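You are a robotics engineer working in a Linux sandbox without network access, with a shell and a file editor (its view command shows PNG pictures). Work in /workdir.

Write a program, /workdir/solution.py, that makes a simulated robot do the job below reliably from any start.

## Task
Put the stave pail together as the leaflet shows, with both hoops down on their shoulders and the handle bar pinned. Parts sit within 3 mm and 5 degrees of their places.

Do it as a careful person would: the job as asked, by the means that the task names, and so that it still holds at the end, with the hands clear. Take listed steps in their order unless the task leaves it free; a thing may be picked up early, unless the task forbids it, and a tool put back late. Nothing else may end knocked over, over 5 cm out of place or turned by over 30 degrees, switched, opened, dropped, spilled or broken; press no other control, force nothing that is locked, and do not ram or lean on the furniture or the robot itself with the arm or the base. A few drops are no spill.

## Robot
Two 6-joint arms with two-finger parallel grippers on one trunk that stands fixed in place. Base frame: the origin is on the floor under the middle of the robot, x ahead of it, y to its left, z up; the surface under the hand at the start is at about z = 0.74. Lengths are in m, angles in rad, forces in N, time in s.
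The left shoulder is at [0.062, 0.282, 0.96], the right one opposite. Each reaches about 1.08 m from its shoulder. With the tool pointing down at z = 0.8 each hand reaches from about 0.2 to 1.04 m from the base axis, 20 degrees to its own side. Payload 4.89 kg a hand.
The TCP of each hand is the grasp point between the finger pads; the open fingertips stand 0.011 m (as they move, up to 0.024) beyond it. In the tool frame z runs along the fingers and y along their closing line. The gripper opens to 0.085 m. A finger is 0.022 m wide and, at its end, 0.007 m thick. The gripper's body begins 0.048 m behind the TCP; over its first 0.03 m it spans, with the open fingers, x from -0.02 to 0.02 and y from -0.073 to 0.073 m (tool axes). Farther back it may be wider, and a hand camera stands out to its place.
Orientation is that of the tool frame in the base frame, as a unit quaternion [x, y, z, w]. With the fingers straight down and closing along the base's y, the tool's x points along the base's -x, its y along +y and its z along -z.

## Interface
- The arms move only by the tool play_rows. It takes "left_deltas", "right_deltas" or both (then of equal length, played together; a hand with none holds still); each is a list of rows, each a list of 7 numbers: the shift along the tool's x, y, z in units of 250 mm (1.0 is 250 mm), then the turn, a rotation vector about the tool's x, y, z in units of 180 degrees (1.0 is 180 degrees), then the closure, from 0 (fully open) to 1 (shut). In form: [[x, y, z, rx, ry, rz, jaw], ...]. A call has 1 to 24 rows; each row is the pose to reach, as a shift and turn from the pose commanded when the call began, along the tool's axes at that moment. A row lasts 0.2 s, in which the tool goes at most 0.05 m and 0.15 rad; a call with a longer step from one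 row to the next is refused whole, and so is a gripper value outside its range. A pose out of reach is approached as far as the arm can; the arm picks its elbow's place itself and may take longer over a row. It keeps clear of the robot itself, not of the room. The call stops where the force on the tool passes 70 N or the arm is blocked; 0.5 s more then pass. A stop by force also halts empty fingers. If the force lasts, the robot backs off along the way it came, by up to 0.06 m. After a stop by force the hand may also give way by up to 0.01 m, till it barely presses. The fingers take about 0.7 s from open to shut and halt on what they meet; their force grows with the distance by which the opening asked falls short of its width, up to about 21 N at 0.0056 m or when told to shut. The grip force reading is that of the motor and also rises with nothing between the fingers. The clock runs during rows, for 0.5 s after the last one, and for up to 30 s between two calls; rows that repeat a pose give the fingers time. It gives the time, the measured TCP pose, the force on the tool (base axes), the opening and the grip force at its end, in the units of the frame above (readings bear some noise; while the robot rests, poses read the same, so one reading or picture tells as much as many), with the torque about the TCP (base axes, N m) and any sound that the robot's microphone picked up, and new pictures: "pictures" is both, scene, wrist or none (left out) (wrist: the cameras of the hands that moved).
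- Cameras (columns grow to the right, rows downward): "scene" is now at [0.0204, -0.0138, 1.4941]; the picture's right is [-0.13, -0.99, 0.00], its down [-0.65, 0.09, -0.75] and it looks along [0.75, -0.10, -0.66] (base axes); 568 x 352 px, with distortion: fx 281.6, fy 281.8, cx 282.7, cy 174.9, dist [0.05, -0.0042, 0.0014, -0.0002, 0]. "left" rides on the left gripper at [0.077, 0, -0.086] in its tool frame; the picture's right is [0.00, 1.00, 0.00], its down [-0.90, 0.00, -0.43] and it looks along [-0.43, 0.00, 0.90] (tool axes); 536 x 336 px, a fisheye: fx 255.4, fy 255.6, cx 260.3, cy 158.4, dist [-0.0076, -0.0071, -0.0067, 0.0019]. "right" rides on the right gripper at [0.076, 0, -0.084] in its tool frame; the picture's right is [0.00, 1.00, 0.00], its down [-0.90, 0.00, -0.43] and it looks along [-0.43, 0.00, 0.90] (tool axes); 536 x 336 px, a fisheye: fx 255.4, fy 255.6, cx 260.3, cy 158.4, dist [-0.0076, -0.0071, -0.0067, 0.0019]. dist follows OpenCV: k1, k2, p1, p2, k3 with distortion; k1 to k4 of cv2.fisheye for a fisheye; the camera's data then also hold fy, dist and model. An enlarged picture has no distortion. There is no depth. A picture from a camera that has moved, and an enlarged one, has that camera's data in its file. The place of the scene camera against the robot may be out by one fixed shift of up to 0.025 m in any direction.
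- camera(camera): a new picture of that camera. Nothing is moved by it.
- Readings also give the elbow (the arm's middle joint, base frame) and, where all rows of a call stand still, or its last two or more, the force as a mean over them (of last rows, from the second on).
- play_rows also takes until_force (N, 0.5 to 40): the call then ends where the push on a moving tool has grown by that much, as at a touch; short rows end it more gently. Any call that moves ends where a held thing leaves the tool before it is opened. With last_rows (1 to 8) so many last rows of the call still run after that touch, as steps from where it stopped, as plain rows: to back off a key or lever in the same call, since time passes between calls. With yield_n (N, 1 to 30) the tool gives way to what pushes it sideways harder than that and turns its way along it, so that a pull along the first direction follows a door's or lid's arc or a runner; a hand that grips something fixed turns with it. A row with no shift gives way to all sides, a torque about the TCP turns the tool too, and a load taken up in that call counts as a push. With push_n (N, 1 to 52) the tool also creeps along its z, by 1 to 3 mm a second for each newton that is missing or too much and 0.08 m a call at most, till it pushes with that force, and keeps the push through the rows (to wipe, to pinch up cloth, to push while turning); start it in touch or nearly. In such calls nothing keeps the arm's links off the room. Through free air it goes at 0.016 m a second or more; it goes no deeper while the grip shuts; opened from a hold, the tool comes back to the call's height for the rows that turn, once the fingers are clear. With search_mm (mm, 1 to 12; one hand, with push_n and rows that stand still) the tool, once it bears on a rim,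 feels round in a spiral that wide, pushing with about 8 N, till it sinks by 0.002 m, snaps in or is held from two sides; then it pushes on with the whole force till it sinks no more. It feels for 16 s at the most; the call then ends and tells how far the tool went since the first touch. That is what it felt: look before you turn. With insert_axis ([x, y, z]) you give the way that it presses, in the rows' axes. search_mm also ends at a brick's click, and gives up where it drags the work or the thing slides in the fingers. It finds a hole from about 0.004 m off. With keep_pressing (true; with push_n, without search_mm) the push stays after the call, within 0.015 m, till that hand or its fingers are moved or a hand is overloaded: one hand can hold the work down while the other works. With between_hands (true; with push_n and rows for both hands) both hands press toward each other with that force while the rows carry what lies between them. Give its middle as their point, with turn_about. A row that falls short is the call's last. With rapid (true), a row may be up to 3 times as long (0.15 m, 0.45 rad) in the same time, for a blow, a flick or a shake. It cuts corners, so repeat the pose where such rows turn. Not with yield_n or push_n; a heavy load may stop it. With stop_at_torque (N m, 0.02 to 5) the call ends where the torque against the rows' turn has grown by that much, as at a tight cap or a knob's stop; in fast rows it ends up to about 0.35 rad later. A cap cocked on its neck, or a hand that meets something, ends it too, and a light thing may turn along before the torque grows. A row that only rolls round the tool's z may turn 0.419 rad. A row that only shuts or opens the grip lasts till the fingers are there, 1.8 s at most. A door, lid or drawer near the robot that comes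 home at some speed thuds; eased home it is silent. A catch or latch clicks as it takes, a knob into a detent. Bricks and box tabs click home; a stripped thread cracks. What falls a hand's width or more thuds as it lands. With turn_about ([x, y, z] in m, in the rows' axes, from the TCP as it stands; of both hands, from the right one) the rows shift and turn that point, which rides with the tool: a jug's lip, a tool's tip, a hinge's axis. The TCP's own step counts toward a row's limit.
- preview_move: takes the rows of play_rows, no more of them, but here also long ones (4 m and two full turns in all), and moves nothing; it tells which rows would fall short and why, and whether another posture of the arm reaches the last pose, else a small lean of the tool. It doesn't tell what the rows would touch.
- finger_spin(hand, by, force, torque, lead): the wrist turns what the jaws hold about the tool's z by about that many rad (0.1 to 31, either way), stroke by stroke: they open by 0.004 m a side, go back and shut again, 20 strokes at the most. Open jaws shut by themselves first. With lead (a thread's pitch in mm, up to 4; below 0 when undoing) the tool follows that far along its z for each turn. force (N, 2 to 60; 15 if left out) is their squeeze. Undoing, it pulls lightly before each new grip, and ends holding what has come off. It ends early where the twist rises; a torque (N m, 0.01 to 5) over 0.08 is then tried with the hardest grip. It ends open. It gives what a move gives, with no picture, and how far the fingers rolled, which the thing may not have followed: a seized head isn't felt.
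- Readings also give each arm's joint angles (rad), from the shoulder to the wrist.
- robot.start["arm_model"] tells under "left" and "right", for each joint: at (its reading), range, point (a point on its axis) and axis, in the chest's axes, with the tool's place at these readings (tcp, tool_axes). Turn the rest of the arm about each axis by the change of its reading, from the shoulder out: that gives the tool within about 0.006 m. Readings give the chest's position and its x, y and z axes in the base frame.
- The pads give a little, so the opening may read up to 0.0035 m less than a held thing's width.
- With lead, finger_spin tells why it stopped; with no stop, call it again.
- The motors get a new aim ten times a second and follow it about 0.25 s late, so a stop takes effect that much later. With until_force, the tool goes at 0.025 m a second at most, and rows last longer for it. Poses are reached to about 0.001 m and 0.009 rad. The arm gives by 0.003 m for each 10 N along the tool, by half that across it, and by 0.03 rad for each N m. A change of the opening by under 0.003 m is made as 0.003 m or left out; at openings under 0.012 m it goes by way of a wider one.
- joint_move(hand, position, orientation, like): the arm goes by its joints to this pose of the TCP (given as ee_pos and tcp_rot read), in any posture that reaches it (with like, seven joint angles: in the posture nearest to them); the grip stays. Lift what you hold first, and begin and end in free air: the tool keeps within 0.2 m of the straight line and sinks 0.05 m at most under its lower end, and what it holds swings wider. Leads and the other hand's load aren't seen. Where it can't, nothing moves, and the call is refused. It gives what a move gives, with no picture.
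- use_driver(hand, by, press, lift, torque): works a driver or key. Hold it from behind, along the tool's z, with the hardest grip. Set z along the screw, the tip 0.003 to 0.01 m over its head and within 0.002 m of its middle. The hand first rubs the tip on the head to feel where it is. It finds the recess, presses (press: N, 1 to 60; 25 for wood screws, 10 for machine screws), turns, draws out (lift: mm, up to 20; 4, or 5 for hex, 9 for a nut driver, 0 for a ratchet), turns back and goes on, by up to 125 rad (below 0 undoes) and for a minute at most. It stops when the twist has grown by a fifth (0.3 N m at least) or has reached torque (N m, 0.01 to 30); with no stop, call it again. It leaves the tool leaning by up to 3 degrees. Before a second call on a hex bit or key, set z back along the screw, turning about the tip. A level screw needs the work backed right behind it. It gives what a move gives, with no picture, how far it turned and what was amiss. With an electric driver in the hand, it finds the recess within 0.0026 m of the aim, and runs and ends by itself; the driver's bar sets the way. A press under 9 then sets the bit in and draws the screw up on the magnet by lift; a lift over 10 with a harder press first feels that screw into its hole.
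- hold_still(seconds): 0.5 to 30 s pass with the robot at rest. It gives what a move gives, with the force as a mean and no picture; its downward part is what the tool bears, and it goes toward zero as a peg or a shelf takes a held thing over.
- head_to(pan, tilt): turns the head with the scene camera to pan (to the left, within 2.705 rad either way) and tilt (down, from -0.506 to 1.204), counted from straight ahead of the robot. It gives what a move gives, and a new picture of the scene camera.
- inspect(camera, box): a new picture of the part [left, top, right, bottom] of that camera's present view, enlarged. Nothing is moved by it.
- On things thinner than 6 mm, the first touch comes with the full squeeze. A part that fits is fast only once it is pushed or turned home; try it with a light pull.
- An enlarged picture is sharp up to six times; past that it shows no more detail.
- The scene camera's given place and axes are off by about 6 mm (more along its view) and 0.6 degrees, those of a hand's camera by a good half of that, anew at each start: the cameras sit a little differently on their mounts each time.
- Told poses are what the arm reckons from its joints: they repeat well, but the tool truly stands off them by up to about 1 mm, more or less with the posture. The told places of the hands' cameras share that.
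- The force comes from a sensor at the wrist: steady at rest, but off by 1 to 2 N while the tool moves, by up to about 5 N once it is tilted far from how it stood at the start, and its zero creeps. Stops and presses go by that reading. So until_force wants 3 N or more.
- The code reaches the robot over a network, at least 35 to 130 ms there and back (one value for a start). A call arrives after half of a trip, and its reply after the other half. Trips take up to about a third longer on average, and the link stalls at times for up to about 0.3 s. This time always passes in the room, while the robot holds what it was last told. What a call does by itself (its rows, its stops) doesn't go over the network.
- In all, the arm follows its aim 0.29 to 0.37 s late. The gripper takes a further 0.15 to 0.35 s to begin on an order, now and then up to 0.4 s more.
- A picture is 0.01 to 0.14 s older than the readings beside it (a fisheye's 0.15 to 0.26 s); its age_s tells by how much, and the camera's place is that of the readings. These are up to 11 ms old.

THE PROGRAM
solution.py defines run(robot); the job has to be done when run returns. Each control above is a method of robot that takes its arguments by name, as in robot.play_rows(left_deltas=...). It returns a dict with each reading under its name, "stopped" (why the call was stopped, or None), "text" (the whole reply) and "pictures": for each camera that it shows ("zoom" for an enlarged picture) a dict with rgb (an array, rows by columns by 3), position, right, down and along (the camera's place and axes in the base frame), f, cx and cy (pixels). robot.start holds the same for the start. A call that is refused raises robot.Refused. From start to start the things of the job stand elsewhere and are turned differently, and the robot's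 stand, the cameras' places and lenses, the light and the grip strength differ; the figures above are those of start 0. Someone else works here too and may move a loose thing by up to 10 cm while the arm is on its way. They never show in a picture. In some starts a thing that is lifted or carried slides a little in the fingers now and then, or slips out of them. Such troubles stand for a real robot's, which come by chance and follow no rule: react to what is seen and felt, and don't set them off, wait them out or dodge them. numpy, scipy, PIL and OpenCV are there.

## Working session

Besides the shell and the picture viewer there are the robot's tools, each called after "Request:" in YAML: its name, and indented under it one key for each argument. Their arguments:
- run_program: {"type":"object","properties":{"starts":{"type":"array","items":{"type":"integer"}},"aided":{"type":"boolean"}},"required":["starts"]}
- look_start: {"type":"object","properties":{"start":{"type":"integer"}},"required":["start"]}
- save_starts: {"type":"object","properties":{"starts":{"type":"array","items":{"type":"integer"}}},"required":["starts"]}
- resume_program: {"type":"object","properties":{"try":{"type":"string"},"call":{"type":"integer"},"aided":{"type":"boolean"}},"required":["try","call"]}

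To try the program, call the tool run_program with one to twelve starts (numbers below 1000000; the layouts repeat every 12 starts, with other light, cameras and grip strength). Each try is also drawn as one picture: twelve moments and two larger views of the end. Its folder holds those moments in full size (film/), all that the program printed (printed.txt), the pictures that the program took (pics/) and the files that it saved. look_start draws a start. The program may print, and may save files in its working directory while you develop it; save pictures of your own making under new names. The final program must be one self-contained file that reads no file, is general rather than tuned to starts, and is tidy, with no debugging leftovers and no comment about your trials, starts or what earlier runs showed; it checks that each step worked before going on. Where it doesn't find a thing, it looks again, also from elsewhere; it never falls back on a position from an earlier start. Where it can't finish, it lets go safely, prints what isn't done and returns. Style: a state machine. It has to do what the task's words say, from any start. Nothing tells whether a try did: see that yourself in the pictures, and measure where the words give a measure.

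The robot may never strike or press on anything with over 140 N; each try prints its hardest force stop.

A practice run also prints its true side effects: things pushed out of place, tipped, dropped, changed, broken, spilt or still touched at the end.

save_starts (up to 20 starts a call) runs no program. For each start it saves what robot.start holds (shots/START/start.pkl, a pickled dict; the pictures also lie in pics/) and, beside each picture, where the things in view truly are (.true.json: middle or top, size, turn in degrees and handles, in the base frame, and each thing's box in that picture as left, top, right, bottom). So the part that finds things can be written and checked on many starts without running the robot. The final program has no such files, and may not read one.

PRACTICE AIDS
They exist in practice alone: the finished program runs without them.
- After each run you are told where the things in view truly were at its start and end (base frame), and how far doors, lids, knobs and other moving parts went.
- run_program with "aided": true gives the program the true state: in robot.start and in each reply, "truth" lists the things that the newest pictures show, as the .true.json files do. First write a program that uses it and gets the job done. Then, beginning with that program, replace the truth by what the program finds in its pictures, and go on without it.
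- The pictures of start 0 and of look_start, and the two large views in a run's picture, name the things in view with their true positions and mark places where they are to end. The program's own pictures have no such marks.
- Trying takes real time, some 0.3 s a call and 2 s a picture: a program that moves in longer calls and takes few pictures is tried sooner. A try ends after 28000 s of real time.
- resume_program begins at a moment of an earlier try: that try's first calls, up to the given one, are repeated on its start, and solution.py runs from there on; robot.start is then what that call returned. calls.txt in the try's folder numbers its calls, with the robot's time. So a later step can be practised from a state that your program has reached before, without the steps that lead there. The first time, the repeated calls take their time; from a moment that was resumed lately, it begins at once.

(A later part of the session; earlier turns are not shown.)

```bash
cd /workdir; for f in devrun.py common.py ev.py evall dry.py dryall top.py show.py raw.py lg; do echo "=== $f"; cat dev/$f; done; ls dev
```

```text
=== devrun.py
"""Dev harness: logs, checkpoints for resume_program, oracle survey."""
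import sys, os, time, pickle, traceback, glob, importlib
sys.path.insert(0,'/workdir/src'); sys.path.insert(0,'/workdir/dev')
import h_job, d_fit, e_motion
from h_job import *
np.set_printoptions(precision=4,suppress=True,linewidth=200)
LOG=None; T0=time.process_time()
def log(*a):
    global LOG
    if LOG is None: LOG=open('log.txt','a')
    print(*a,file=LOG,flush=True)
class Proxy:
    def __init__(s,robot,n=0): s.r=robot; s.n=n; s.start=robot.start; s.Refused=robot.Refused; s.clock=0; s.truth=None; s.last=None
    def __getattr__(s,name):
        if name.startswith('__'): raise AttributeError(name)
        f=getattr(s.r,name)
        def call(**k):
            s.n+=1; r=f(**k); s.clock=r.get('clock',s.clock)
            if r.get('truth'): s.truth=r['truth']
            if 'clock' in r: s.last=r
            if r.get('stopped'): log('   stop',s.n,r['stopped'][:150])
            snd=[l for l in r['text'].split('\n') if 'sound' in l or 'heard' in l or 'microphone' in l]
            if snd: log('   SOUND',s.n,snd)
            return r
        return call
def slim(v):
    import copy
    w=copy.copy(v); w.cache={k:x for k,x in v.cache.items() if k=='gain'}; return w
View.__getstate__=lambda s:{**s.__dict__,'cache':{k:x for k,x in s.cache.items() if k=='gain'}}
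def _thing_state(s): return {**s.__dict__,'shape':None if s.kind in SHAPES else s.shape}
def _thing_set(s,d): s.__dict__.update(d); s.shape=s.shape or SHAPES[s.kind]
Thing.__getstate__=_thing_state; Thing.__setstate__=_thing_set
Rig.__getstate__=lambda s:{**s.__dict__,'robot':None}
def mm(d): return (np.asarray(d)*1000).round(1)
def install(job):
    """log every adjust with pictures"""
    orig=d_fit.adjust
    def adj(unknowns,views,others=(),*a,**k):
        if not job.verbose: return orig(unknowns,views,others,*a,**k)
        n=job.rig.robot.n
        pickle.dump((unknowns,views,list(others),a,k),open(f'adj_{n:04d}.pkl','wb'))
        r=orig(unknowns,views,others,*a,**k)
        log(f'   adj {n}',len(views),'views',' | '.join(f'{u.things[0].kind} {mm(twist(u.start,u.pivot))} s={u.things[0].score:.2f} v={u.things[0].visible:.0f}' for u in unknowns[:3]))
        return r
    h_job.adjust=adj
class DevJob(Job):
    verbose=True
    def step(s,state):
        r=s.rig.robot
        pickle.dump((s,state.__name__),open(f'ck_{r.n:04d}.pkl','wb'))
        extra=''
        if state.__name__=='pick': p=s.plan; extra=f'{p.arm.side} {p.thing.kind} {p.thing.middle.round(3)} final={p.grasp.final} cost={p.cost:.1f} along={p.grasp.T[:3,2].round(2)} open={p.opening*1000:.0f}'
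        if state.__name__.startswith(('set_','straighten')): extra=f'slot {s.slot}'
        log(f'[{r.n}] t={r.clock:.0f} cpu={time.process_time()-T0:.0f} {state.__name__} {extra}')
        nxt=state()
        if state.__name__=='inspect': log('   stray',{k:round(float(s.pail.stray(k))*1000,1) for k in s.pail.staves},{k:round(float(v.score),2) for k,v in s.pail.parts.items() if k not in s.pail.staves})
        if r.truth and state.__name__ in('inspect','thread_bar'): log('   truth',[(t['name'][:4],t['centre'],t['tilt']) for t in r.truth if t['name'] in('long stave','pail bottom','handle bar')])
        return nxt
def resume(robot,run,call,cls=DevJob):
    job,name=pickle.load(open(f'/workdir/runs/{run}/ck_{call:04d}.pkl','rb'))
    job.__class__=cls; job.rig.robot=Proxy(robot,call)
    return job,getattr(job,name)
def drive(job,state,until=None):
    install(job)
    try:
        while state and not (until and until(job,state)): state=job.step(state)
    except Exception: log(traceback.format_exc()); print(traceback.format_exc()[-400:]); return
    print(''.join(open('log.txt').readlines()[-6:])[-700:])
=== common.py
import sys,pickle,json,time; sys.path.insert(0,'/workdir/src'); sys.path.insert(0,'/workdir/dev')
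from d_fit import *
from sheet import sheet
np.set_printoptions(precision=4,suppress=True,linewidth=160)
def toolT(p,h): return pose(p['state'][h+'_ee_pos'], Rotation.from_quat(p['state'][h+'_tcp_rot']).as_matrix())
_s=pickle.load(open('/workdir/shots/0/start.pkl','rb'))
KIN={h:Kinematics(_s['arm_model'][h],pose([0,0,0.96])) for h in('left','right')}
def balls(p): return [b for h in KIN for b in zip(arm_balls(KIN[h].forward(np.array(p['state'][h+'_joint angles'])[Kinematics.JOINTS])[1])[0],BALL_RADII)]
def load(run):
    L=pickle.load(open(f'/workdir/runs/{run}/log.pkl','rb')); M={'left':Mount(0.004,0.007),'right':Mount(0.004,0.007),'scene':Mount(0.02,0.012)}
    V=[]
    for p in L:
        v=View(p,M[p['cam']],[(toolT(p,h),p['state'][h+'_gripper_width']) for h in ('left','right')],balls(p)); v.cam=p['cam']; v.tag=p['tag']; v.truth=p.get('truth'); v.state=p['state']; V.append(v)
    return V,M
def truth(i):
    seen={}
    for c in ['scene','left','right']:
        for t in json.load(open(f'/workdir/shots/{i}/pics/000_{c}.true.json'))['things']: seen[(t['name'],tuple(t['centre']))]=t
    return list(seen.values())
def ortho(v,z,xr=(1.3,0.2),yr=(0.9,-0.9),s=0.002):
    x=np.arange(xr[0],xr[1],-s); y=np.arange(yr[0],yr[1],-s)
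    P=np.stack(np.broadcast_arrays(x[:,None],y[None,:],z),-1)
    return sample(v.rgb,v.project(P))
def save(im): cv2.imwrite('/workdir/v/a.png',np.ascontiguousarray(im[:,:,::-1]))

def draw(v,things,others=(),scale=1,col=None,img=None):
    im=cv2.resize(v.rgb if img is None else img,None,fx=scale,fy=scale,interpolation=cv2.INTER_CUBIC)
    m=cv2.resize(unmasked(v),im.shape[1::-1],interpolation=cv2.INTER_NEAREST); im[cv2.Canny(m,50,100)>0]=(255,0,255)
    for t in things:
        for o in outlines(t,[v],list(things)+list(others)):
            s=o.support(); px=o.locate()[1]
            for p,q in zip(px,s):
                c=col or ((0,255,255) if q>0.5 else (0,0,255))
                x,y=((p+0.5)*scale-0.5).round().astype(int)
                im[y:y+1+2*(scale>1),x:x+1+2*(scale>1)]=c
    return im
KIND={'pail bottom':'bottom','short stave':'short','long stave':'long','wide hoop':'wide','narrow hoop':'narrow','handle bar':'bar'}
def from_truth(t):
    k=KIND[t['name']]; R=rot(EZ*math.radians(t['yaw']+(180 if 'stave' in t['name'] else 0)))
    return Thing(k,pose(np.array(t['centre'])-R@SHAPES[k].middle,R))
=== ev.py
"""ev.py layouts: run the survey on the 006 data and compare with the truth"""
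from common import *
from g_find import *
def true_axis(t):
    a=math.radians(t['yaw']+90); return a
def report(i,w,finds=None):
    T=pickle.load(open(f'/workdir/dev/truth{i}.pkl','rb')); used=set(); out=[]
    for t in T:
        k=KIND[t['name']]; c=np.array(t['centre']); c0=[x for x in w.things if x.kind==k]
        x=min(c0,key=lambda x:np.linalg.norm(x.middle-c)) if c0 else None
        if x is None or np.linalg.norm(x.middle-c)>0.012: out.append(f'MISS {k} {t["centre"]} tilt{t["tilt"]}'); continue
        used.add(x); e=np.linalg.norm(x.middle-c)*1000; flag=''
        if k in STAVE_LENGTH:
            dy=math.degrees(wrap(yaw_of(x.T)-math.radians(t['yaw']+180))); dt=math.degrees(tilt_of(x.T))-t['tilt']
            if t['tilt']<3 and (abs(dy)>8 or abs(dt)>3): flag=f' YAW{dy:.0f} TILT{dt:.0f}'
            if t['tilt']>=3: flag=f' lying(dy{dy:.0f},dt{dt:.0f},up{x.T[2,1]:.2f})'
        if k=='bottom': flag=f' dy{math.degrees(wrap(yaw_of(x.T)-math.radians(t["yaw"]),FACET)):.1f}'
        if flag or e>1.8 or x.score<0.55: out.append(f'{k} e{e:.1f} s{x.score:.2f}{flag}')
    for x in w.things:
        if x not in used and (x.score<0.6 or x.kind in KIND.values()): out.append(f'{"FALSE " if x.kind in KIND.values() else ""}{x.kind} s{x.score:.2f}'+(f' {x.middle.round(3)}' if x.kind in KIND.values() else ''))
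    print(i,len(w.things),'; '.join(out))
def errs(i,finds,H):
    T=pickle.load(open(f'/workdir/dev/truth{i}.pkl','rb'))
    for x in sorted(finds,key=lambda x:-x.score):
        e=min([np.linalg.norm(x.middle-t['centre']) for t in T if KIND[t['name']]==x.kind]+[1])
        v=nearest_views(x,H); print(f'     {x.kind} e{e*1000:.0f} s{x.score:.2f} m{getattr(x,"merit",0):.2f} wood{share(x,v,WOOD):.2f} pine{share(x,v,PINE):.2f} z{x.middle[2]:.3f}')
if __name__=='__main__':
  for i in map(int,sys.argv[1].split(',')):
    V,M=load(f'006_start{i}'); H=V[:-1]; t0=time.time(); ts=[]
    w=World(); w.table=find_table(H,0.74); s=Survey(w,H); F={}
    for f in (s.find_furniture,s.calibrate,s.find_standing_staves,s.calibrate,s.find_rings,s.find_lying_staves,s.find_small_things,s.find_pin,s.find_leaning_staves,s.calibrate,s.review,s.note_clutter):
        F[f.__name__]=f(); ts.append(round(time.time()-t0,1))
    report(i,w); print('     clutter',len(w.clutter),w.clutter.min(0).round(2),w.clutter.max(0).round(2),round(time.time()-t0))
    if len(sys.argv)>2:
        print(ts)
        for k in sys.argv[2].split(','): errs(i,[v for n,v in F.items() if k in n][0],H)
    pickle.dump((w.table,[(t.kind,t.T) for t in w.things],{c:M[c].T for c in M},w.clutter),open(f'/workdir/dev/found{i}.pkl','wb'))
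=== evall
#!/bin/bash
cd /workdir/dev; export OMP_NUM_THREADS=1 OPENBLAS_NUM_THREADS=1
python ev.py 0,1,2,3,4,5 > /tmp/e1.txt 2>&1 &  python ev.py 6,7,8,9,10,11 > /tmp/e2.txt 2>&1; wait; cat /tmp/e1.txt /tmp/e2.txt
=== dry.py
"""dry.py layouts: planning only, on the found worlds, with a teleporting robot"""
import sys,traceback; sys.path.insert(0,'/workdir/dev')
from common import *
import h_job; from h_job import *
def no_adjust(unknowns,*a,**k):
    for u in unknowns:
        for t in u.things: t.score=1
h_job.adjust=no_adjust
class DryRig(Rig):
    time=0
    def play(s,arm,poses,**k):
        assert arm.reaches(poses[-1]) or print('      unreachable',poses[-1][:3,3]) is None
        s.time+=0.2*len(poses)+0.7
        arm.T=poses[-1]; arm.balls=arm_balls(arm.kin.forward(arm.joints(arm.T))[1])[0]
        if arm.opening>0: arm.width=arm.opening
        if arm.load: arm.load.T=arm.T@arm.grip
    def zoom(s,*a,**k): return []
class Dry(Job):
    def grasp(s,arm,thing,grasp,T,*a): s.rig.slide(arm,T); arm.opening=0; arm.width=grasp.width
    def inspect(s): return s.choose
    def measure_pail(s,views): pass
    def measure_load(s,*a,**k): pass
    def confirm(s,*a,**k): return True
def make(i):
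    class R: start=pickle.load(open(f'/workdir/shots/{i}/start.pkl','rb'))
    j=Dry(R); j.rig.__class__=DryRig; tb,K,MT,C=pickle.load(open(f'/workdir/dev/found{i}.pkl','rb'))
    w=j.world; w.table=tb; w.clutter=C; w.things=[Thing(k,T) for k,T in K]
    b=w.of_kind('bottom')[0]; b.T=b.T@turned(EZ*(wrap(yaw_of(b.T),FACET)-yaw_of(b.T))); j.pail=Pail(b); return j
if __name__=='__main__':
  for i in map(int,sys.argv[1].split(',')):
    j=make(i); st=j.choose; out=[]; t0=time.time()
    try:
        while st:
            n=st.__name__; t=time.time(); st=st()
            if n=='choose' and st.__name__=='pick': p=j.plan; out.append(f"{p.arm.side[0].upper()}{p.thing.kind[0]}{p.cost:.1f}")
            elif n not in('pick','carry','inspect','choose','finish','set_stave','lay_hoop','thread_bar','set_pin'): out[-1]+='/'+n[:4]
            if time.time()-t>8: out[-1]+=f'({n} {time.time()-t:.0f}s)'
    except Trouble as e: out.append(f'!! {n}: {e}'); pickle.dump((j.world.things and [(t.kind,t.T) for t in j.world.things],{k:j.world.things.index(v) for k,v in j.pail.parts.items()}),open(f'/tmp/stuck{i}.pkl','wb'))
    print(i,' '.join(out),f'cpu {time.time()-t0:.0f} motion {j.rig.time:.0f}',flush=True)
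=== dryall
#!/bin/bash
cd /workdir/dev; export OMP_NUM_THREADS=1 OPENBLAS_NUM_THREADS=1
python dry.py 0,1,2,3,4,5 > /tmp/d1.txt 2>&1 &  python dry.py 6,7,8,9,10,11 > /tmp/d2.txt 2>&1; wait; cat /tmp/d1.txt /tmp/d2.txt
=== top.py
from dry import *
def top(w,centre,half=0.2,px=560,extra=()):
    im=np.full((px,px,3),(100,122,106),np.uint8); f=lambda p:np.round((centre[[1,0]]+half-p[...,[1,0]])/(2*half)*px).astype(np.int32)
    pieces=[(apply(t.T,p),t) for t in w.things for p in t.shape.pieces]
    for P,t in sorted(pieces,key=lambda a:a[0][:,2].max() if a[1].kind!='leaflet' else 0):
        col={'short':(235,200,130),'long':(255,235,160),'pin':(220,40,40),'leaflet':(250,250,250)}.get(t.kind,(170,110,60)); h=cv2.convexHull(f(P)); cv2.fillConvexPoly(im,h,col); cv2.polylines(im,[h],True,(60,40,20))
    for p in f(w.clutter): cv2.circle(im,tuple(map(int,p)),1,(0,0,255))
    for P in extra: cv2.polylines(im,[cv2.convexHull(f(P))],True,(0,0,0))
    for t in w.of_kind('short','long'): cv2.putText(im,f'{(t.skin[:,2].max()-0.74)*1000:.0f}',tuple(map(int,f(t.middle))),0,0.4,(0,0,160),1)
    return im
def stuck(i):
    j=make(i); K,P=pickle.load(open(f'/tmp/stuck{i}.pkl','rb'))
    for t,(k,T) in zip(j.world.things,K): t.T=T
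    j.pail.parts={k:j.world.things[n] for k,n in P.items()}; return j
if __name__=='__main__':
    ims=[]
    for i in map(int,sys.argv[1].split(',')):
        j=stuck(i); kind,free=j.pail.next_step(); L=[t for t in j.world.of_kind(kind) if t not in j.pail.members]
        print(i,kind,free,j.pail.bottom.T[:2,3].round(2),[(t.middle.round(3).tolist(),round(t.T[2,1],2),covered(Space(j.world,[t]),t)) for t in L])
        im=top(j.world,(L[0].middle+j.pail.bottom.middle)/2 if i==1 else L[0].middle,0.32 if i==1 else 0.16); cv2.putText(im,str(i),(3,14),0,0.5,(255,255,0),1); ims.append(im)
    sheet(ims,'/workdir/v/a.png',3)
=== show.py
"""show.py RUN call[,call..] [height]: redo logged adjusts and draw them"""
import sys; sys.path.insert(0,'/workdir/dev')
from devrun import *
from common import draw,save
def panel(run,n,H=420,redo=True):
    unknowns,views,others,a,k=pickle.load(open(f'/workdir/runs/{run}/adj_{n:04d}.pkl','rb'))
    if redo: d_fit.adjust(unknowns,views,others,*a,**k)
    th=[t for u in unknowns for t in u.things]; ims=[]
    for v in views:
        im=draw(v,th,others,scale=2); ims.append(cv2.resize(im,(im.shape[1]*H//im.shape[0],H),interpolation=cv2.INTER_AREA))
    im=np.hstack(ims); cv2.putText(im,str(n),(3,14),0,0.5,(255,255,0),1); return im
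def grid(ims,W=1700):
    rows=[[]]
    for im in ims:
        if sum(i.shape[1] for i in rows[-1])+im.shape[1]>W and rows[-1]: rows.append([])
        rows[-1].append(im)
    rows=[np.hstack(r) for r in rows]; w=max(r.shape[1] for r in rows)
    return np.vstack([np.pad(r,((0,0),(0,w-r.shape[1]),(0,0))) for r in rows])
if __name__=='__main__':
    H=int(sys.argv[3]) if len(sys.argv)>3 else 420
    save(grid([panel(sys.argv[1],int(n),H) for n in sys.argv[2].split(',')]))
=== raw.py
"""raw.py RUN call:view,call:view [H]: logged pictures without overlay"""
import sys; sys.path.insert(0,'/workdir/dev')
from devrun import *
from show import grid
from common import save
H=int(sys.argv[3]) if len(sys.argv)>3 else 520; ims=[]
for it in sys.argv[2].split(','):
    n,k=map(int,it.split(':')); im=pickle.load(open(f'/workdir/runs/{sys.argv[1]}/adj_{n:04d}.pkl','rb'))[1][k].rgb
    im=cv2.resize(im,(im.shape[1]*H//im.shape[0],H),interpolation=cv2.INTER_CUBIC); cv2.putText(im,it,(3,14),0,0.5,(255,255,0),1); ims.append(im)
save(grid(ims,1900))
=== lg
#!/bin/bash
# lg RUN [lines]
cut -c1-${3:-200} /workdir/runs/$1*/log.txt | grep -v "^ *File\|^    " | sed 's/the force on the tool changed by as much.*/touch/' | tail -${2:-30}
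__pycache__
cal007.pkl
cal007b.pkl
cal007c.pkl
colstat.py
common.py
devrun.py
dry.py
dryall
ev.py
evall
explore_lib.py
found0.pkl
found1.pkl
found10.pkl
found11.pkl
found2.pkl
found3.pkl
found4.pkl
found5.pkl
found6.pkl
found7.pkl
found8.pkl
found9.pkl
lg
oracle10.pkl
oracle10.py
queue.json
raw.py
rect.py
regress.py
res.npy
sheet.py
show.py
t1.py
t10.py
t11.py
t12.py
t13.py
t14.py
t15.py
t16.py
t17.py
t2.py
t3.py
t4.py
t5.py
t6.py
t7.py
t8.py
t9.py
top.py
truth0.pkl
truth1.pkl
truth10.pkl
truth11.pkl
truth2.pkl
truth3.pkl
truth4.pkl
truth5.pkl
truth6.pkl
truth7.pkl
truth8.pkl
truth9.pkl
```

```bash
cd /workdir/dev; export OMP_NUM_THREADS=1 OPENBLAS_NUM_THREADS=1; ls /tmp/stuck*; python top.py 0,1,3,4,6,7; cat explore_lib.py | head -70; ls ../runs | tail -30; df -h /workdir | tail -1; du -sh ../runs
```

```text
/tmp/stuck0.pkl
/tmp/stuck1.pkl
/tmp/stuck3.pkl
/tmp/stuck4.pkl
/tmp/stuck6.pkl
/tmp/stuck7.pkl
0 short [2] [0.66 0.02] [([0.797, -0.152, 0.753], np.float64(0.9), np.False_)]
1 short [7] [0.83 0.04] [([1.042, -0.244, 0.8], np.float64(0.0), np.False_), ([0.704, 0.04, 0.8], np.float64(0.0), np.False_), ([0.587, 0.105, 0.8], np.float64(0.0), np.False_), ([0.886, 0.413, 0.8], np.float64(0.0), np.False_), ([0.968, -0.105, 0.8], np.float64(0.0), np.False_), ([0.957, 0.424, 0.8], np.float64(0.0), np.False_)]
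3 pin ['pin'] [0.76 0.07] [([0.84, -0.025, 0.748], np.float64(-0.02), np.False_)]
4 long [0] [ 0.75 -0.02] [([0.738, -0.265, 0.755], np.float64(0.87), np.False_)]
6 long [6] [0.66 0.04] [([0.797, 0.142, 0.757], np.float64(0.73), np.False_)]
7 long [6] [0.81 0.01] [([0.873, 0.269, 0.757], np.float64(0.81), np.False_)]
import sys, time, pickle
sys.path.insert(0,'/workdir/src')
from a_geom import *
class X:
    def __init__(s, robot):
        s.r=robot; st=robot.start; s.st=dict(st); s.log=[]; s.t0=time.time()
        am=st.get('arm_model') or pickle.load(open('/workdir/shots/0/start.pkl','rb'))['arm_model']
        ch=pose(st['chest position'], np.array(st['chest axes']).T)
        s.k={h:Kinematics(am[h],ch) for h in ('left','right')}
        s.jaw={h:(0.0 if st[h+'_gripper_width']>0.08 else 1.0) for h in ('left','right')}
        s.truth=st.get('truth')
    def T(s,h): return pose(s.st[h+'_ee_pos'], Rotation.from_quat(s.st[h+'_tcp_rot']).as_matrix())
    def q(s,h): return np.array(s.st[h+'_joint angles'])[Kinematics.JOINTS]
    def upd(s,r):
        s.st.update({k:v for k,v in r.items() if k!='pictures'}); s.last=r
        if r.get('stopped'): print('STOPPED',r['stopped'])
        return r
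    def play(s,h,poses,jaw=None,hold=1,**kw):
        if jaw is not None: s.jaw[h]=jaw
        poses=list(poses)+[poses[-1]]*hold
        while poses:
            T=s.T(h); rows=[]
            for P in poses[:24]:
                d=twist(T,P); rows.append([*(d[:3]/0.25),*(d[3:]/math.pi),s.jaw[h]])
            poses=poses[24:]
            r=s.upd(s.r.play_rows(**{h+'_deltas':[[float(v) for v in x] for x in rows]},**kw))
            if r.get('stopped'): break
        return r
    def line(s,h,G,step=0.04,**kw):
        T=s.T(h); a,b=gap(T,G); n=max(1,int(math.ceil(max(a/step,b/0.13))))
        return s.play(h,[between(T,G,(i+1)/n) for i in range(n)],**kw)
    def go(s,h,G,**kw):
        q1,ok=s.k[h].inverse(G); q0=s.k[h].inverse(s.T(h))[0][0]
        if not ok[0]: print('not ok',h,G[:3,3],q1)
        n=2
        while True:
            P=s.k[h].forward(np.linspace(q0,q1[0],n+1))[0]
            g=np.array([gap(P[i],P[i+1]) for i in range(n)]).max(0)
            if g[0]<0.045 and g[1]<0.135: break
            n+=1
        return s.play(h,list(P[1:]),**kw)
    def grip(s,h,w):
        j=float(np.clip(1-w/0.085,0,1)); s.jaw[h]=j
        return s.upd(s.r.play_rows(**{h+'_deltas':[[0,0,0,0,0,0,j]]*2}))
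    def pic(s,cam,tag='',box=None):
        r=s.r.camera(camera=cam) if box is None else s.r.inspect(camera=cam,box=[int(b) for b in box])
        p=dict(list(r['pictures'].values())[0]); p['cam']=cam; p['tag']=tag; p['truth']=r.get('truth')
        p['state']={k:v for k,v in s.st.items() if k.startswith(('left','right','clock'))}
        s.log.append(p); s.truth=r.get('truth'); return p
    def save(s): pickle.dump(s.log,open('log.pkl','wb')); print('real time',time.time()-s.t0)
    def show(s,h,tag=''): print(tag,s.st['clock'],s.st[h+'_ee_pos'],s.st[h+'_tcp_rot'],'F',s.st[h+'_force'],'M',s.st[h+'_torque'],'w',s.st[h+'_gripper_width'],s.st[h+'_gripper_force'])
    def look(s,h,target,dist,az,el,roll=0.0):
        """camera at azimuth az, angle el from the vertical; target on the tool's z direction from the camera + 10 deg"""
        d=-(heading(az)*math.sin(el)+EZ*math.cos(el))
        R=frame(d,heading(az+roll)+EZ*0.0)@rot(EY*0.17)
        return pose(np.array(target)-d*dist-R@np.array([0.077,0,-0.086]),R)
def px(p,X):
    c=np.array([p['right'],p['down'],p['along']])@(np.array(X)-p['position'])
    if p.get('model')=='fisheye':
        r=np.hypot(c[0],c[1]); t=math.atan2(r,c[2]); return p['cx']+p['f']*t*c[0]/r, p['cy']+p['f']*t*c[1]/r
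    return p['cx']+p['f']*c[0]/c[2], p['cy']+p['f']*c[1]/c[2]
006_start10
006_start11
006_start2
006_start3
006_start4
006_start5
006_start6
006_start7
006_start8
006_start9
007_start10
008_start10
009_start10
010_start10
011_start10
012_start10
013_start10
014_start10
015_start10
016_start10
017_start10
018_start10
019_start10
020_start10
021_start10
022_start10
023_start10
024_start10
025_start10
026_start10
/dev/vda        252G  2.6G   79G   4% /
1.2G	../runs
```

View /workdir/start0/pics/000_scene.png

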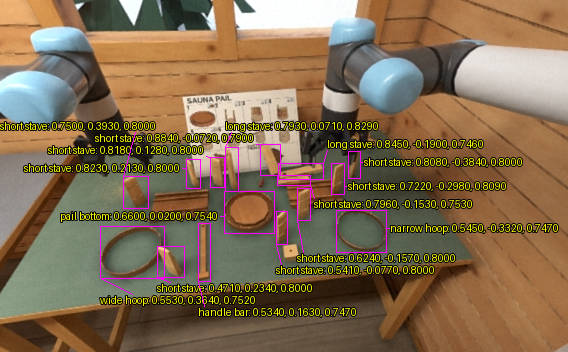

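View /workdir/v/a.png

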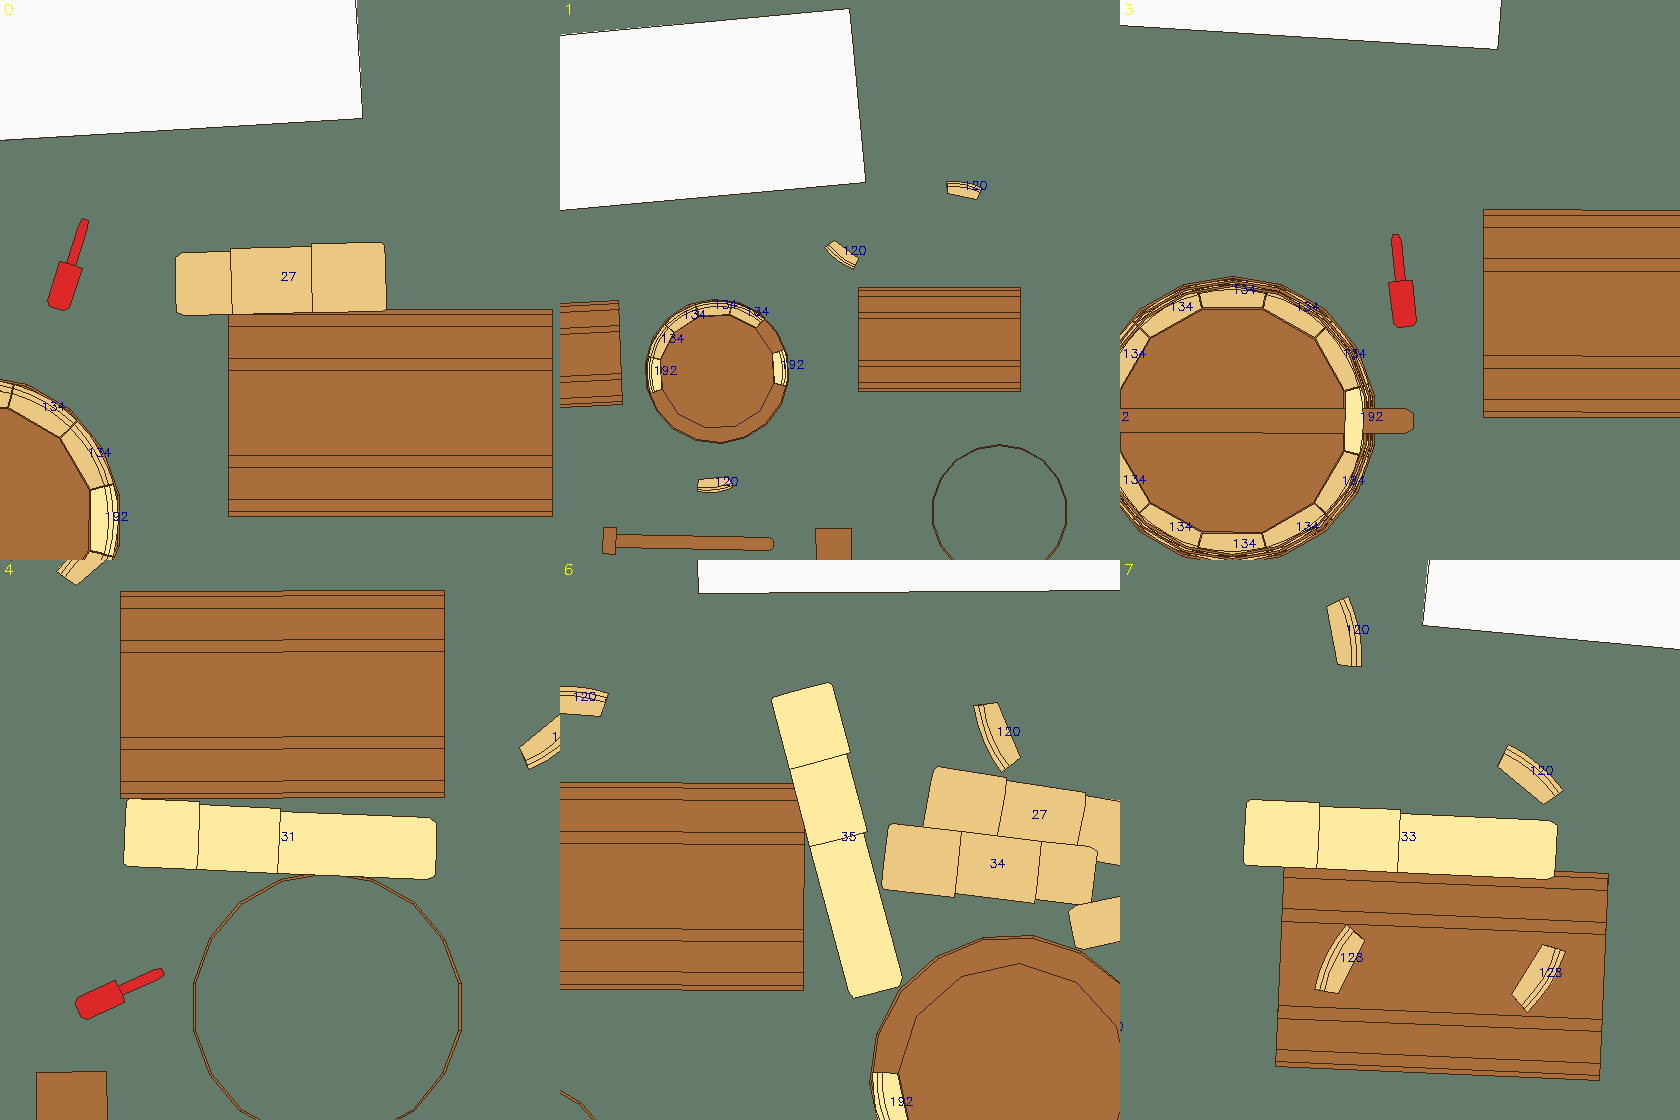

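```bash
cd /workdir/dev; cat oracle10.py; cat sheet.py; ./lg 014 60 170; ./lg 026 30 170
```

```text
from common import *
V,M=load('006_start10')
V7,M7=load('007_start10')
K,MT=pickle.load(open('cal007c.pkl','rb'))
for c in M: M[c].T=MT[c]
print([k for k,_ in K])
th=[Thing(k,T_) for k,T_ in K if k not in('short','long')]
for t in truth(10):
    if 'stave' in t['name'] and t['tilt']==0: th.append(from_truth(t))
H=V[:-1]
adjust([Unknown([t],(0.002,0.002,0.0005,0.003,0.003,0.02)) for t in th],H+[v for v in V7 if 'full' not in v.tag and not setattr(v,'mount',M[v.cam])],camera='mount')
print({c:(twist(np.eye(4),M[c].T)*1000).round(1) for c in M})
best=[]
for a in range(0,360,15):
    for face in (1,-1):
        R=frame(heading(math.radians(a)),np.cross(face*EZ,heading(math.radians(a))))
        t=Thing('long',pose(np.array([0.891,-0.195,0.755])-R@SHAPES['long'].middle,R))
        if abs(wrap(math.radians(a+49),math.pi))<0.3: fit(t,H,th); fit(t,H,th); best.append((t.score,a,face,t))
best.sort(key=lambda b:-b[0]); print([(round(b[0],2),b[1],b[2]) for b in best[:8]]); th.append(best[0][3]); print(best[0][3].T,best[0][3].middle)
r=[t for t in th if t.kind=='rack']; print([t.T[:3,3] for t in r])
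if len(r)<2:
    t=Thing('rack',pose([0.76,-0.2,0.74],rot(EZ*1.4))); 
    c=[]
    for x in (0.75,0.77):
        for y in (-0.21,-0.19):
            u=t.at(pose([x,y,0.74],rot(EZ*1.4))); fit(u,H,th,(20,12,8,5,3,2),FLAT); c.append(u)
    t=max(c,key=lambda u:u.score); print(t.score,t.T[:3,3]); th.append(t)
for t in th:
    if t.kind in('short','long') and t.T[2,2]>0.9: print(round(fit(t,H,th,spread=FLAT),2),end=' ')
print(np.round(adjust([Unknown([t],(1e-5,)*6) for t in th],V[-1:],reaches=(30,20,12,8,5,4),camera='mount'),2),(twist(np.eye(4),M['scene'].T)*1000).round(1))
pickle.dump(([(t.kind,t.T) for t in th],{c:M[c].T for c in M}),open('oracle10.pkl','wb'))
sheet([draw(V[i],th) for i in (3,20,26)],'/workdir/v/a.png',3)
import sys,pickle,cv2,numpy as np
def sheet(ims,out,cols=3,scale=1.0,labels=None):
    h=max(i.shape[0] for i in ims); w=max(i.shape[1] for i in ims); T=[]
    for n,i in enumerate(ims):
        c=np.zeros((h,w,3),np.uint8); c[:i.shape[0],:i.shape[1]]=i
        if scale!=1: c=cv2.resize(c,None,fx=scale,fy=scale,interpolation=cv2.INTER_CUBIC if scale>1 else cv2.INTER_AREA)
        if labels: cv2.putText(c,str(labels[n]),(3,14),0,0.5,(255,255,0),1)
        T.append(c)
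    while len(T)%cols: T.append(T[0]*0)
    cv2.imwrite(out,np.vstack([np.hstack(T[j:j+cols]) for j in range(0,len(T),cols)])[:,:,::-1])
if __name__=='__main__':
    L=pickle.load(open(sys.argv[1]+'/log.pkl','rb'))
    idx=eval(sys.argv[2]) if len(sys.argv)>2 else range(len(L))
    sheet([L[i]['rgb'] for i in idx],'/workdir/v/a.png',int(sys.argv[3]) if len(sys.argv)>3 else 3,float(sys.argv[4]) if len(sys.argv)>4 else 1,[f"{i} {L[i].get('tag','')}" for i in idx])
[198] t=0 cpu=0 carry 
   adj 202 3 views short [ 0.6  0.   0.7 -2.1 -1.   0.3] s=0.84 v=143 | bottom [-0.4  0.4  0.1  0.  -0.4 -0.7] s=0.64 v=320
[202] t=273 cpu=3 set_stave slot 5
   stop 204 stopped in row 15 (left hand): touch
   adj 209 3 views short [ 0.3 -0.1  0.8  1.1 -6.9 -5.3] s=0.71 v=178 | bottom [-0.2 -0.1  0.1 -0.1 -0.6  2.3] s=0.66 v=322
[209] t=281 cpu=3 choose 
[209] t=281 cpu=4 pick right short [ 0.847 -0.073  0.8  ] final=True cost=0.4 along=[ 0.26  0.   -0.97] open=30
   adj 214 3 views short [ 0.4 -0.6 -0.2 -2.9 -0.1 12. ] s=0.85 v=201
   adj 222 3 views short [ 0.2  0.7 -0.9  8.5  3.1 -2.2] s=0.85 v=160
[222] t=298 cpu=5 carry 
   adj 226 3 views short [-0.8 -0.1  1.1 -4.1 -1.5  1.2] s=0.82 v=235 | bottom [ 0.4 -0.2  0.  -0.7 -0.8  1.6] s=0.73 v=350
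[226] t=307 cpu=8 set_stave slot 1
   adj 233 3 views short [-0.  -0.4  0.8  2.  -5.6 -2. ] s=0.72 v=247 | bottom [ 0.3 -0.2 -0.1 -0.4 -0.2 -1.8] s=0.73 v=367
[233] t=316 cpu=8 choose 
[233] t=316 cpu=10 pick left short [0.858 0.423 0.8  ] final=True cost=1.1 along=[ 0.  0. -1.] open=30
   adj 238 3 views short [ -0.1  -0.3   0.1  -0.5  -0.8 -12. ] s=0.90 v=259
   adj 246 3 views short [-0.3  0.2 -0.1  4.6 -4.   0.7] s=0.89 v=188
[246] t=333 cpu=11 carry 
   adj 251 3 views short [ 1.5 -0.2  0.2 -2.   1.2  0.3] s=0.80 v=229 | bottom [-0.1 -0.1  0.1  1.  -0.1  1. ] s=0.62 v=290
[251] t=343 cpu=13 set_stave slot 4
   stop 253 stopped in row 15 (left hand): touch
   adj 258 3 views short [-0.6  0.6  0.3 -0.4 -5.5 -2. ] s=0.71 v=244 | bottom [-0.   0.  -0.   0.4  0.2  0.2] s=0.65 v=304
[258] t=351 cpu=13 choose 
[258] t=351 cpu=14 pick left short [0.875 0.187 0.8  ] final=True cost=1.2 along=[ 0.  0. -1.] open=30
   adj 263 3 views short [-0.3 -0.7  0.2  3.  -1.8 -2.8] s=0.81 v=290
   adj 271 3 views short [ 0.8 -0.2  0.2 -1.8 -8.   1.1] s=0.83 v=228
[271] t=365 cpu=15 carry 
   adj 275 3 views short [-0.3 -0.1  0.1  3.4  5.8  1.8] s=0.72 v=220 | bottom [-0.2  0.   0.1  0.9  0.1  0.4] s=0.62 v=218
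[275] t=372 cpu=17 set_stave slot 2
   stop 277 stopped in row 15 (left hand): touch
   adj 282 3 views short [-0.7 -0.4  0.4  1.2 -2.5 -4.5] s=0.78 v=254 | bottom [ 0.   0.2 -0.   0.2 -0.5  0. ] s=0.64 v=239
[282] t=380 cpu=17 choose 
[282] t=380 cpu=17 pick left short [ 0.879 -0.002  0.8  ] final=True cost=2.3 along=[-0.26  0.   -0.97] open=30
   adj 287 3 views short [-0.3 -0.1  0.3  0.8  0.1 -0.6] s=0.83 v=274
   adj 295 3 views short [ 0.9 -0.  -0.2  6.2 -2.4 -0.8] s=0.88 v=232
[295] t=394 cpu=18 carry 
   adj 299 3 views short [-0.6 -0.   0.4  0.5  4.8 -1. ] s=0.83 v=236 | bottom [ 0.2 -0.1  0.1  0.1  0.3 -0.6] s=0.70 v=178
[299] t=400 cpu=20 set_stave slot 3
   adj 306 3 views short [-0.1  0.   0.8 -1.6 -3.5 -8.1] s=0.50 v=189 | bottom [ 0.1  0.2 -0.2  0.1  0.1  2.1] s=0.73 v=181
[306] t=408 cpu=20 choose 
Traceback (most recent call last):
ValueError: matmul: Input operand 1 has a mismatch in its core dimension 0, with gufunc signature (n?,k),(k,m?)->(n?,m?) (size 0 is different from 4)

   adj 431 3 views bottom [ 1.2 -0.3 -0.  -0.2 -0.9 -0.4] s=0.76 v=134
   adj 431 3 views bottom [-0.4  0.2 -0.3 -0.2 -0.3 -4.9] s=0.79 v=134 | long [ 0.  -0.1 -0.   0.5 -0.2  3.3] s=0.67 v=34 | long [-0.  -0.3  0.1 -4.  -0.6  5.6] s=0.51 v=
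[437] t=586 cpu=14 inspect 
   adj 440 3 views bottom [ 0.2 -0.3  0.1  0.3 -0.1  4.2] s=0.71 v=204
   adj 440 3 views bottom [-0.6  0.2 -0.1 -0.2  0.3 -0.7] s=0.73 v=206 | long [ 0.2 -0.   0.   0.6  1.   2. ] s=0.77 v=86 | long [-0.1 -0.2  0.  -1.9 -1.3  4.8] s=0.42 v=
   stray {6: 1.6, 0: 1.4, 11: 0.7, 7: 1.4, 9: 0.4, 8: 1.3, 10: 0.6, 5: 1.8, 1: 1.6, 4: 1.7, 2: 1.7, 3: 1.4} {'wide': 0.67, 'narrow': 0.65, 'bar': 0.71}
   truth [('pail', [0.689, 0.017, 0.754], 0), ('long', [0.693, 0.088, 0.843], 0), ('long', [0.688, -0.054, 0.843], 1), ('hand', [0.69, 0.011, 0.909], 0)]
[440] t=586 cpu=16 straighten slot 5
   adj 445 3 views bottom [ 0.3  0.9  0.1 -1.9 -1.2 10.7] s=0.76 v=144
   adj 445 3 views bottom [-0.   0.  -0.  -0.  -0.3  2.9] s=0.76 v=142 | long [-0.  -0.2 -0.  -0.8  1.5 -0.1] s=0.57 v=99 | long [ 0.1 -0.1  0.  -2.   0.6  0.3] s=0.49 v=
[451] t=606 cpu=17 inspect 
   adj 454 3 views bottom [ 0.1 -0.4  0.3  0.5 -1.  -4.5] s=0.71 v=196
   adj 454 3 views bottom [ 0.2  0.1 -0.1  0.1 -0.   1.1] s=0.72 v=198 | long [ 0.  -0.   0.  -1.1  0.6  0.4] s=0.54 v=119 | long [ 0.2 -0.1  0.1 -2.5  1.4 -1.1] s=0.55 v
   stray {6: 1.0, 0: 1.1, 11: 0.5, 7: 0.3, 9: 0.3, 8: 0.7, 10: 0.6, 5: 0.6, 1: 1.2, 4: 0.5, 2: 0.8, 3: 0.4} {'wide': 0.65, 'narrow': 0.66, 'bar': 0.75}
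   truth [('pail', [0.689, 0.017, 0.754], 0), ('long', [0.693, 0.088, 0.843], 0), ('long', [0.688, -0.054, 0.843], 1), ('hand', [0.69, 0.01, 0.909], 0)]
[454] t=606 cpu=19 choose 
[454] t=606 cpu=19 pick left pin [0.811 0.032 0.748] final=True cost=1.4 along=[-0.15  0.55 -0.82] open=34
   adj 460 3 views pin [-0.1  1.5  0.4  0.4 -1.6 -0. ] s=0.84 v=83
   adj 468 3 views pin [-0.1  0.1  0.5 10.1  1.2 -9.4] s=0.81 v=67
[468] t=632 cpu=28 carry 
   adj 472 3 views pin [-0.1 -0.1  2.9  6.7 -7.6 -2.9] s=0.79 v=113 | bottom [ 0.1  0.5  0.  -1.6 -0.2 -1.1] s=0.78 v=127
[472] t=645 cpu=35 set_pin slot pin
   adj 476 3 views pin [-0.2  0.   0.1 -2.2 -0.   1.7] s=0.75 v=116 | bottom [ 0.1  0.3 -0.1 -1.2  0.7 -0. ] s=0.82 v=123
[479] t=653 cpu=36 inspect 
   adj 482 3 views bottom [-0.  -0.4  0.   0.9  0.2 -0.3] s=0.82 v=160
   adj 482 3 views bottom [-0.4  0.2 -0.1  0.1  0.1 -0.9] s=0.82 v=157 | long [-0.  -0.  -0.   0.8  0.9 -0.7] s=0.62 v=159 | long [ 0.  -0.1  0.  -0.3 -1.6 -0.4] s=0.56 v
   stray {6: 1.0, 0: 1.2, 11: 0.4, 7: 0.7, 9: 0.5, 8: 0.2, 10: 0.6, 5: 0.3, 1: 1.4, 4: 0.7, 2: 0.9, 3: 0.5} {'wide': 0.71, 'narrow': 0.68, 'bar': 0.84, 'pin': 0.83}
   truth [('pail', [0.689, 0.017, 0.754], 0), ('long', [0.693, 0.088, 0.843], 0), ('long', [0.688, -0.054, 0.843], 0), ('hand', [0.69, 0.01, 0.909], 0)]
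[482] t=653 cpu=37 choose 
[482] t=653 cpu=37 finish 
```

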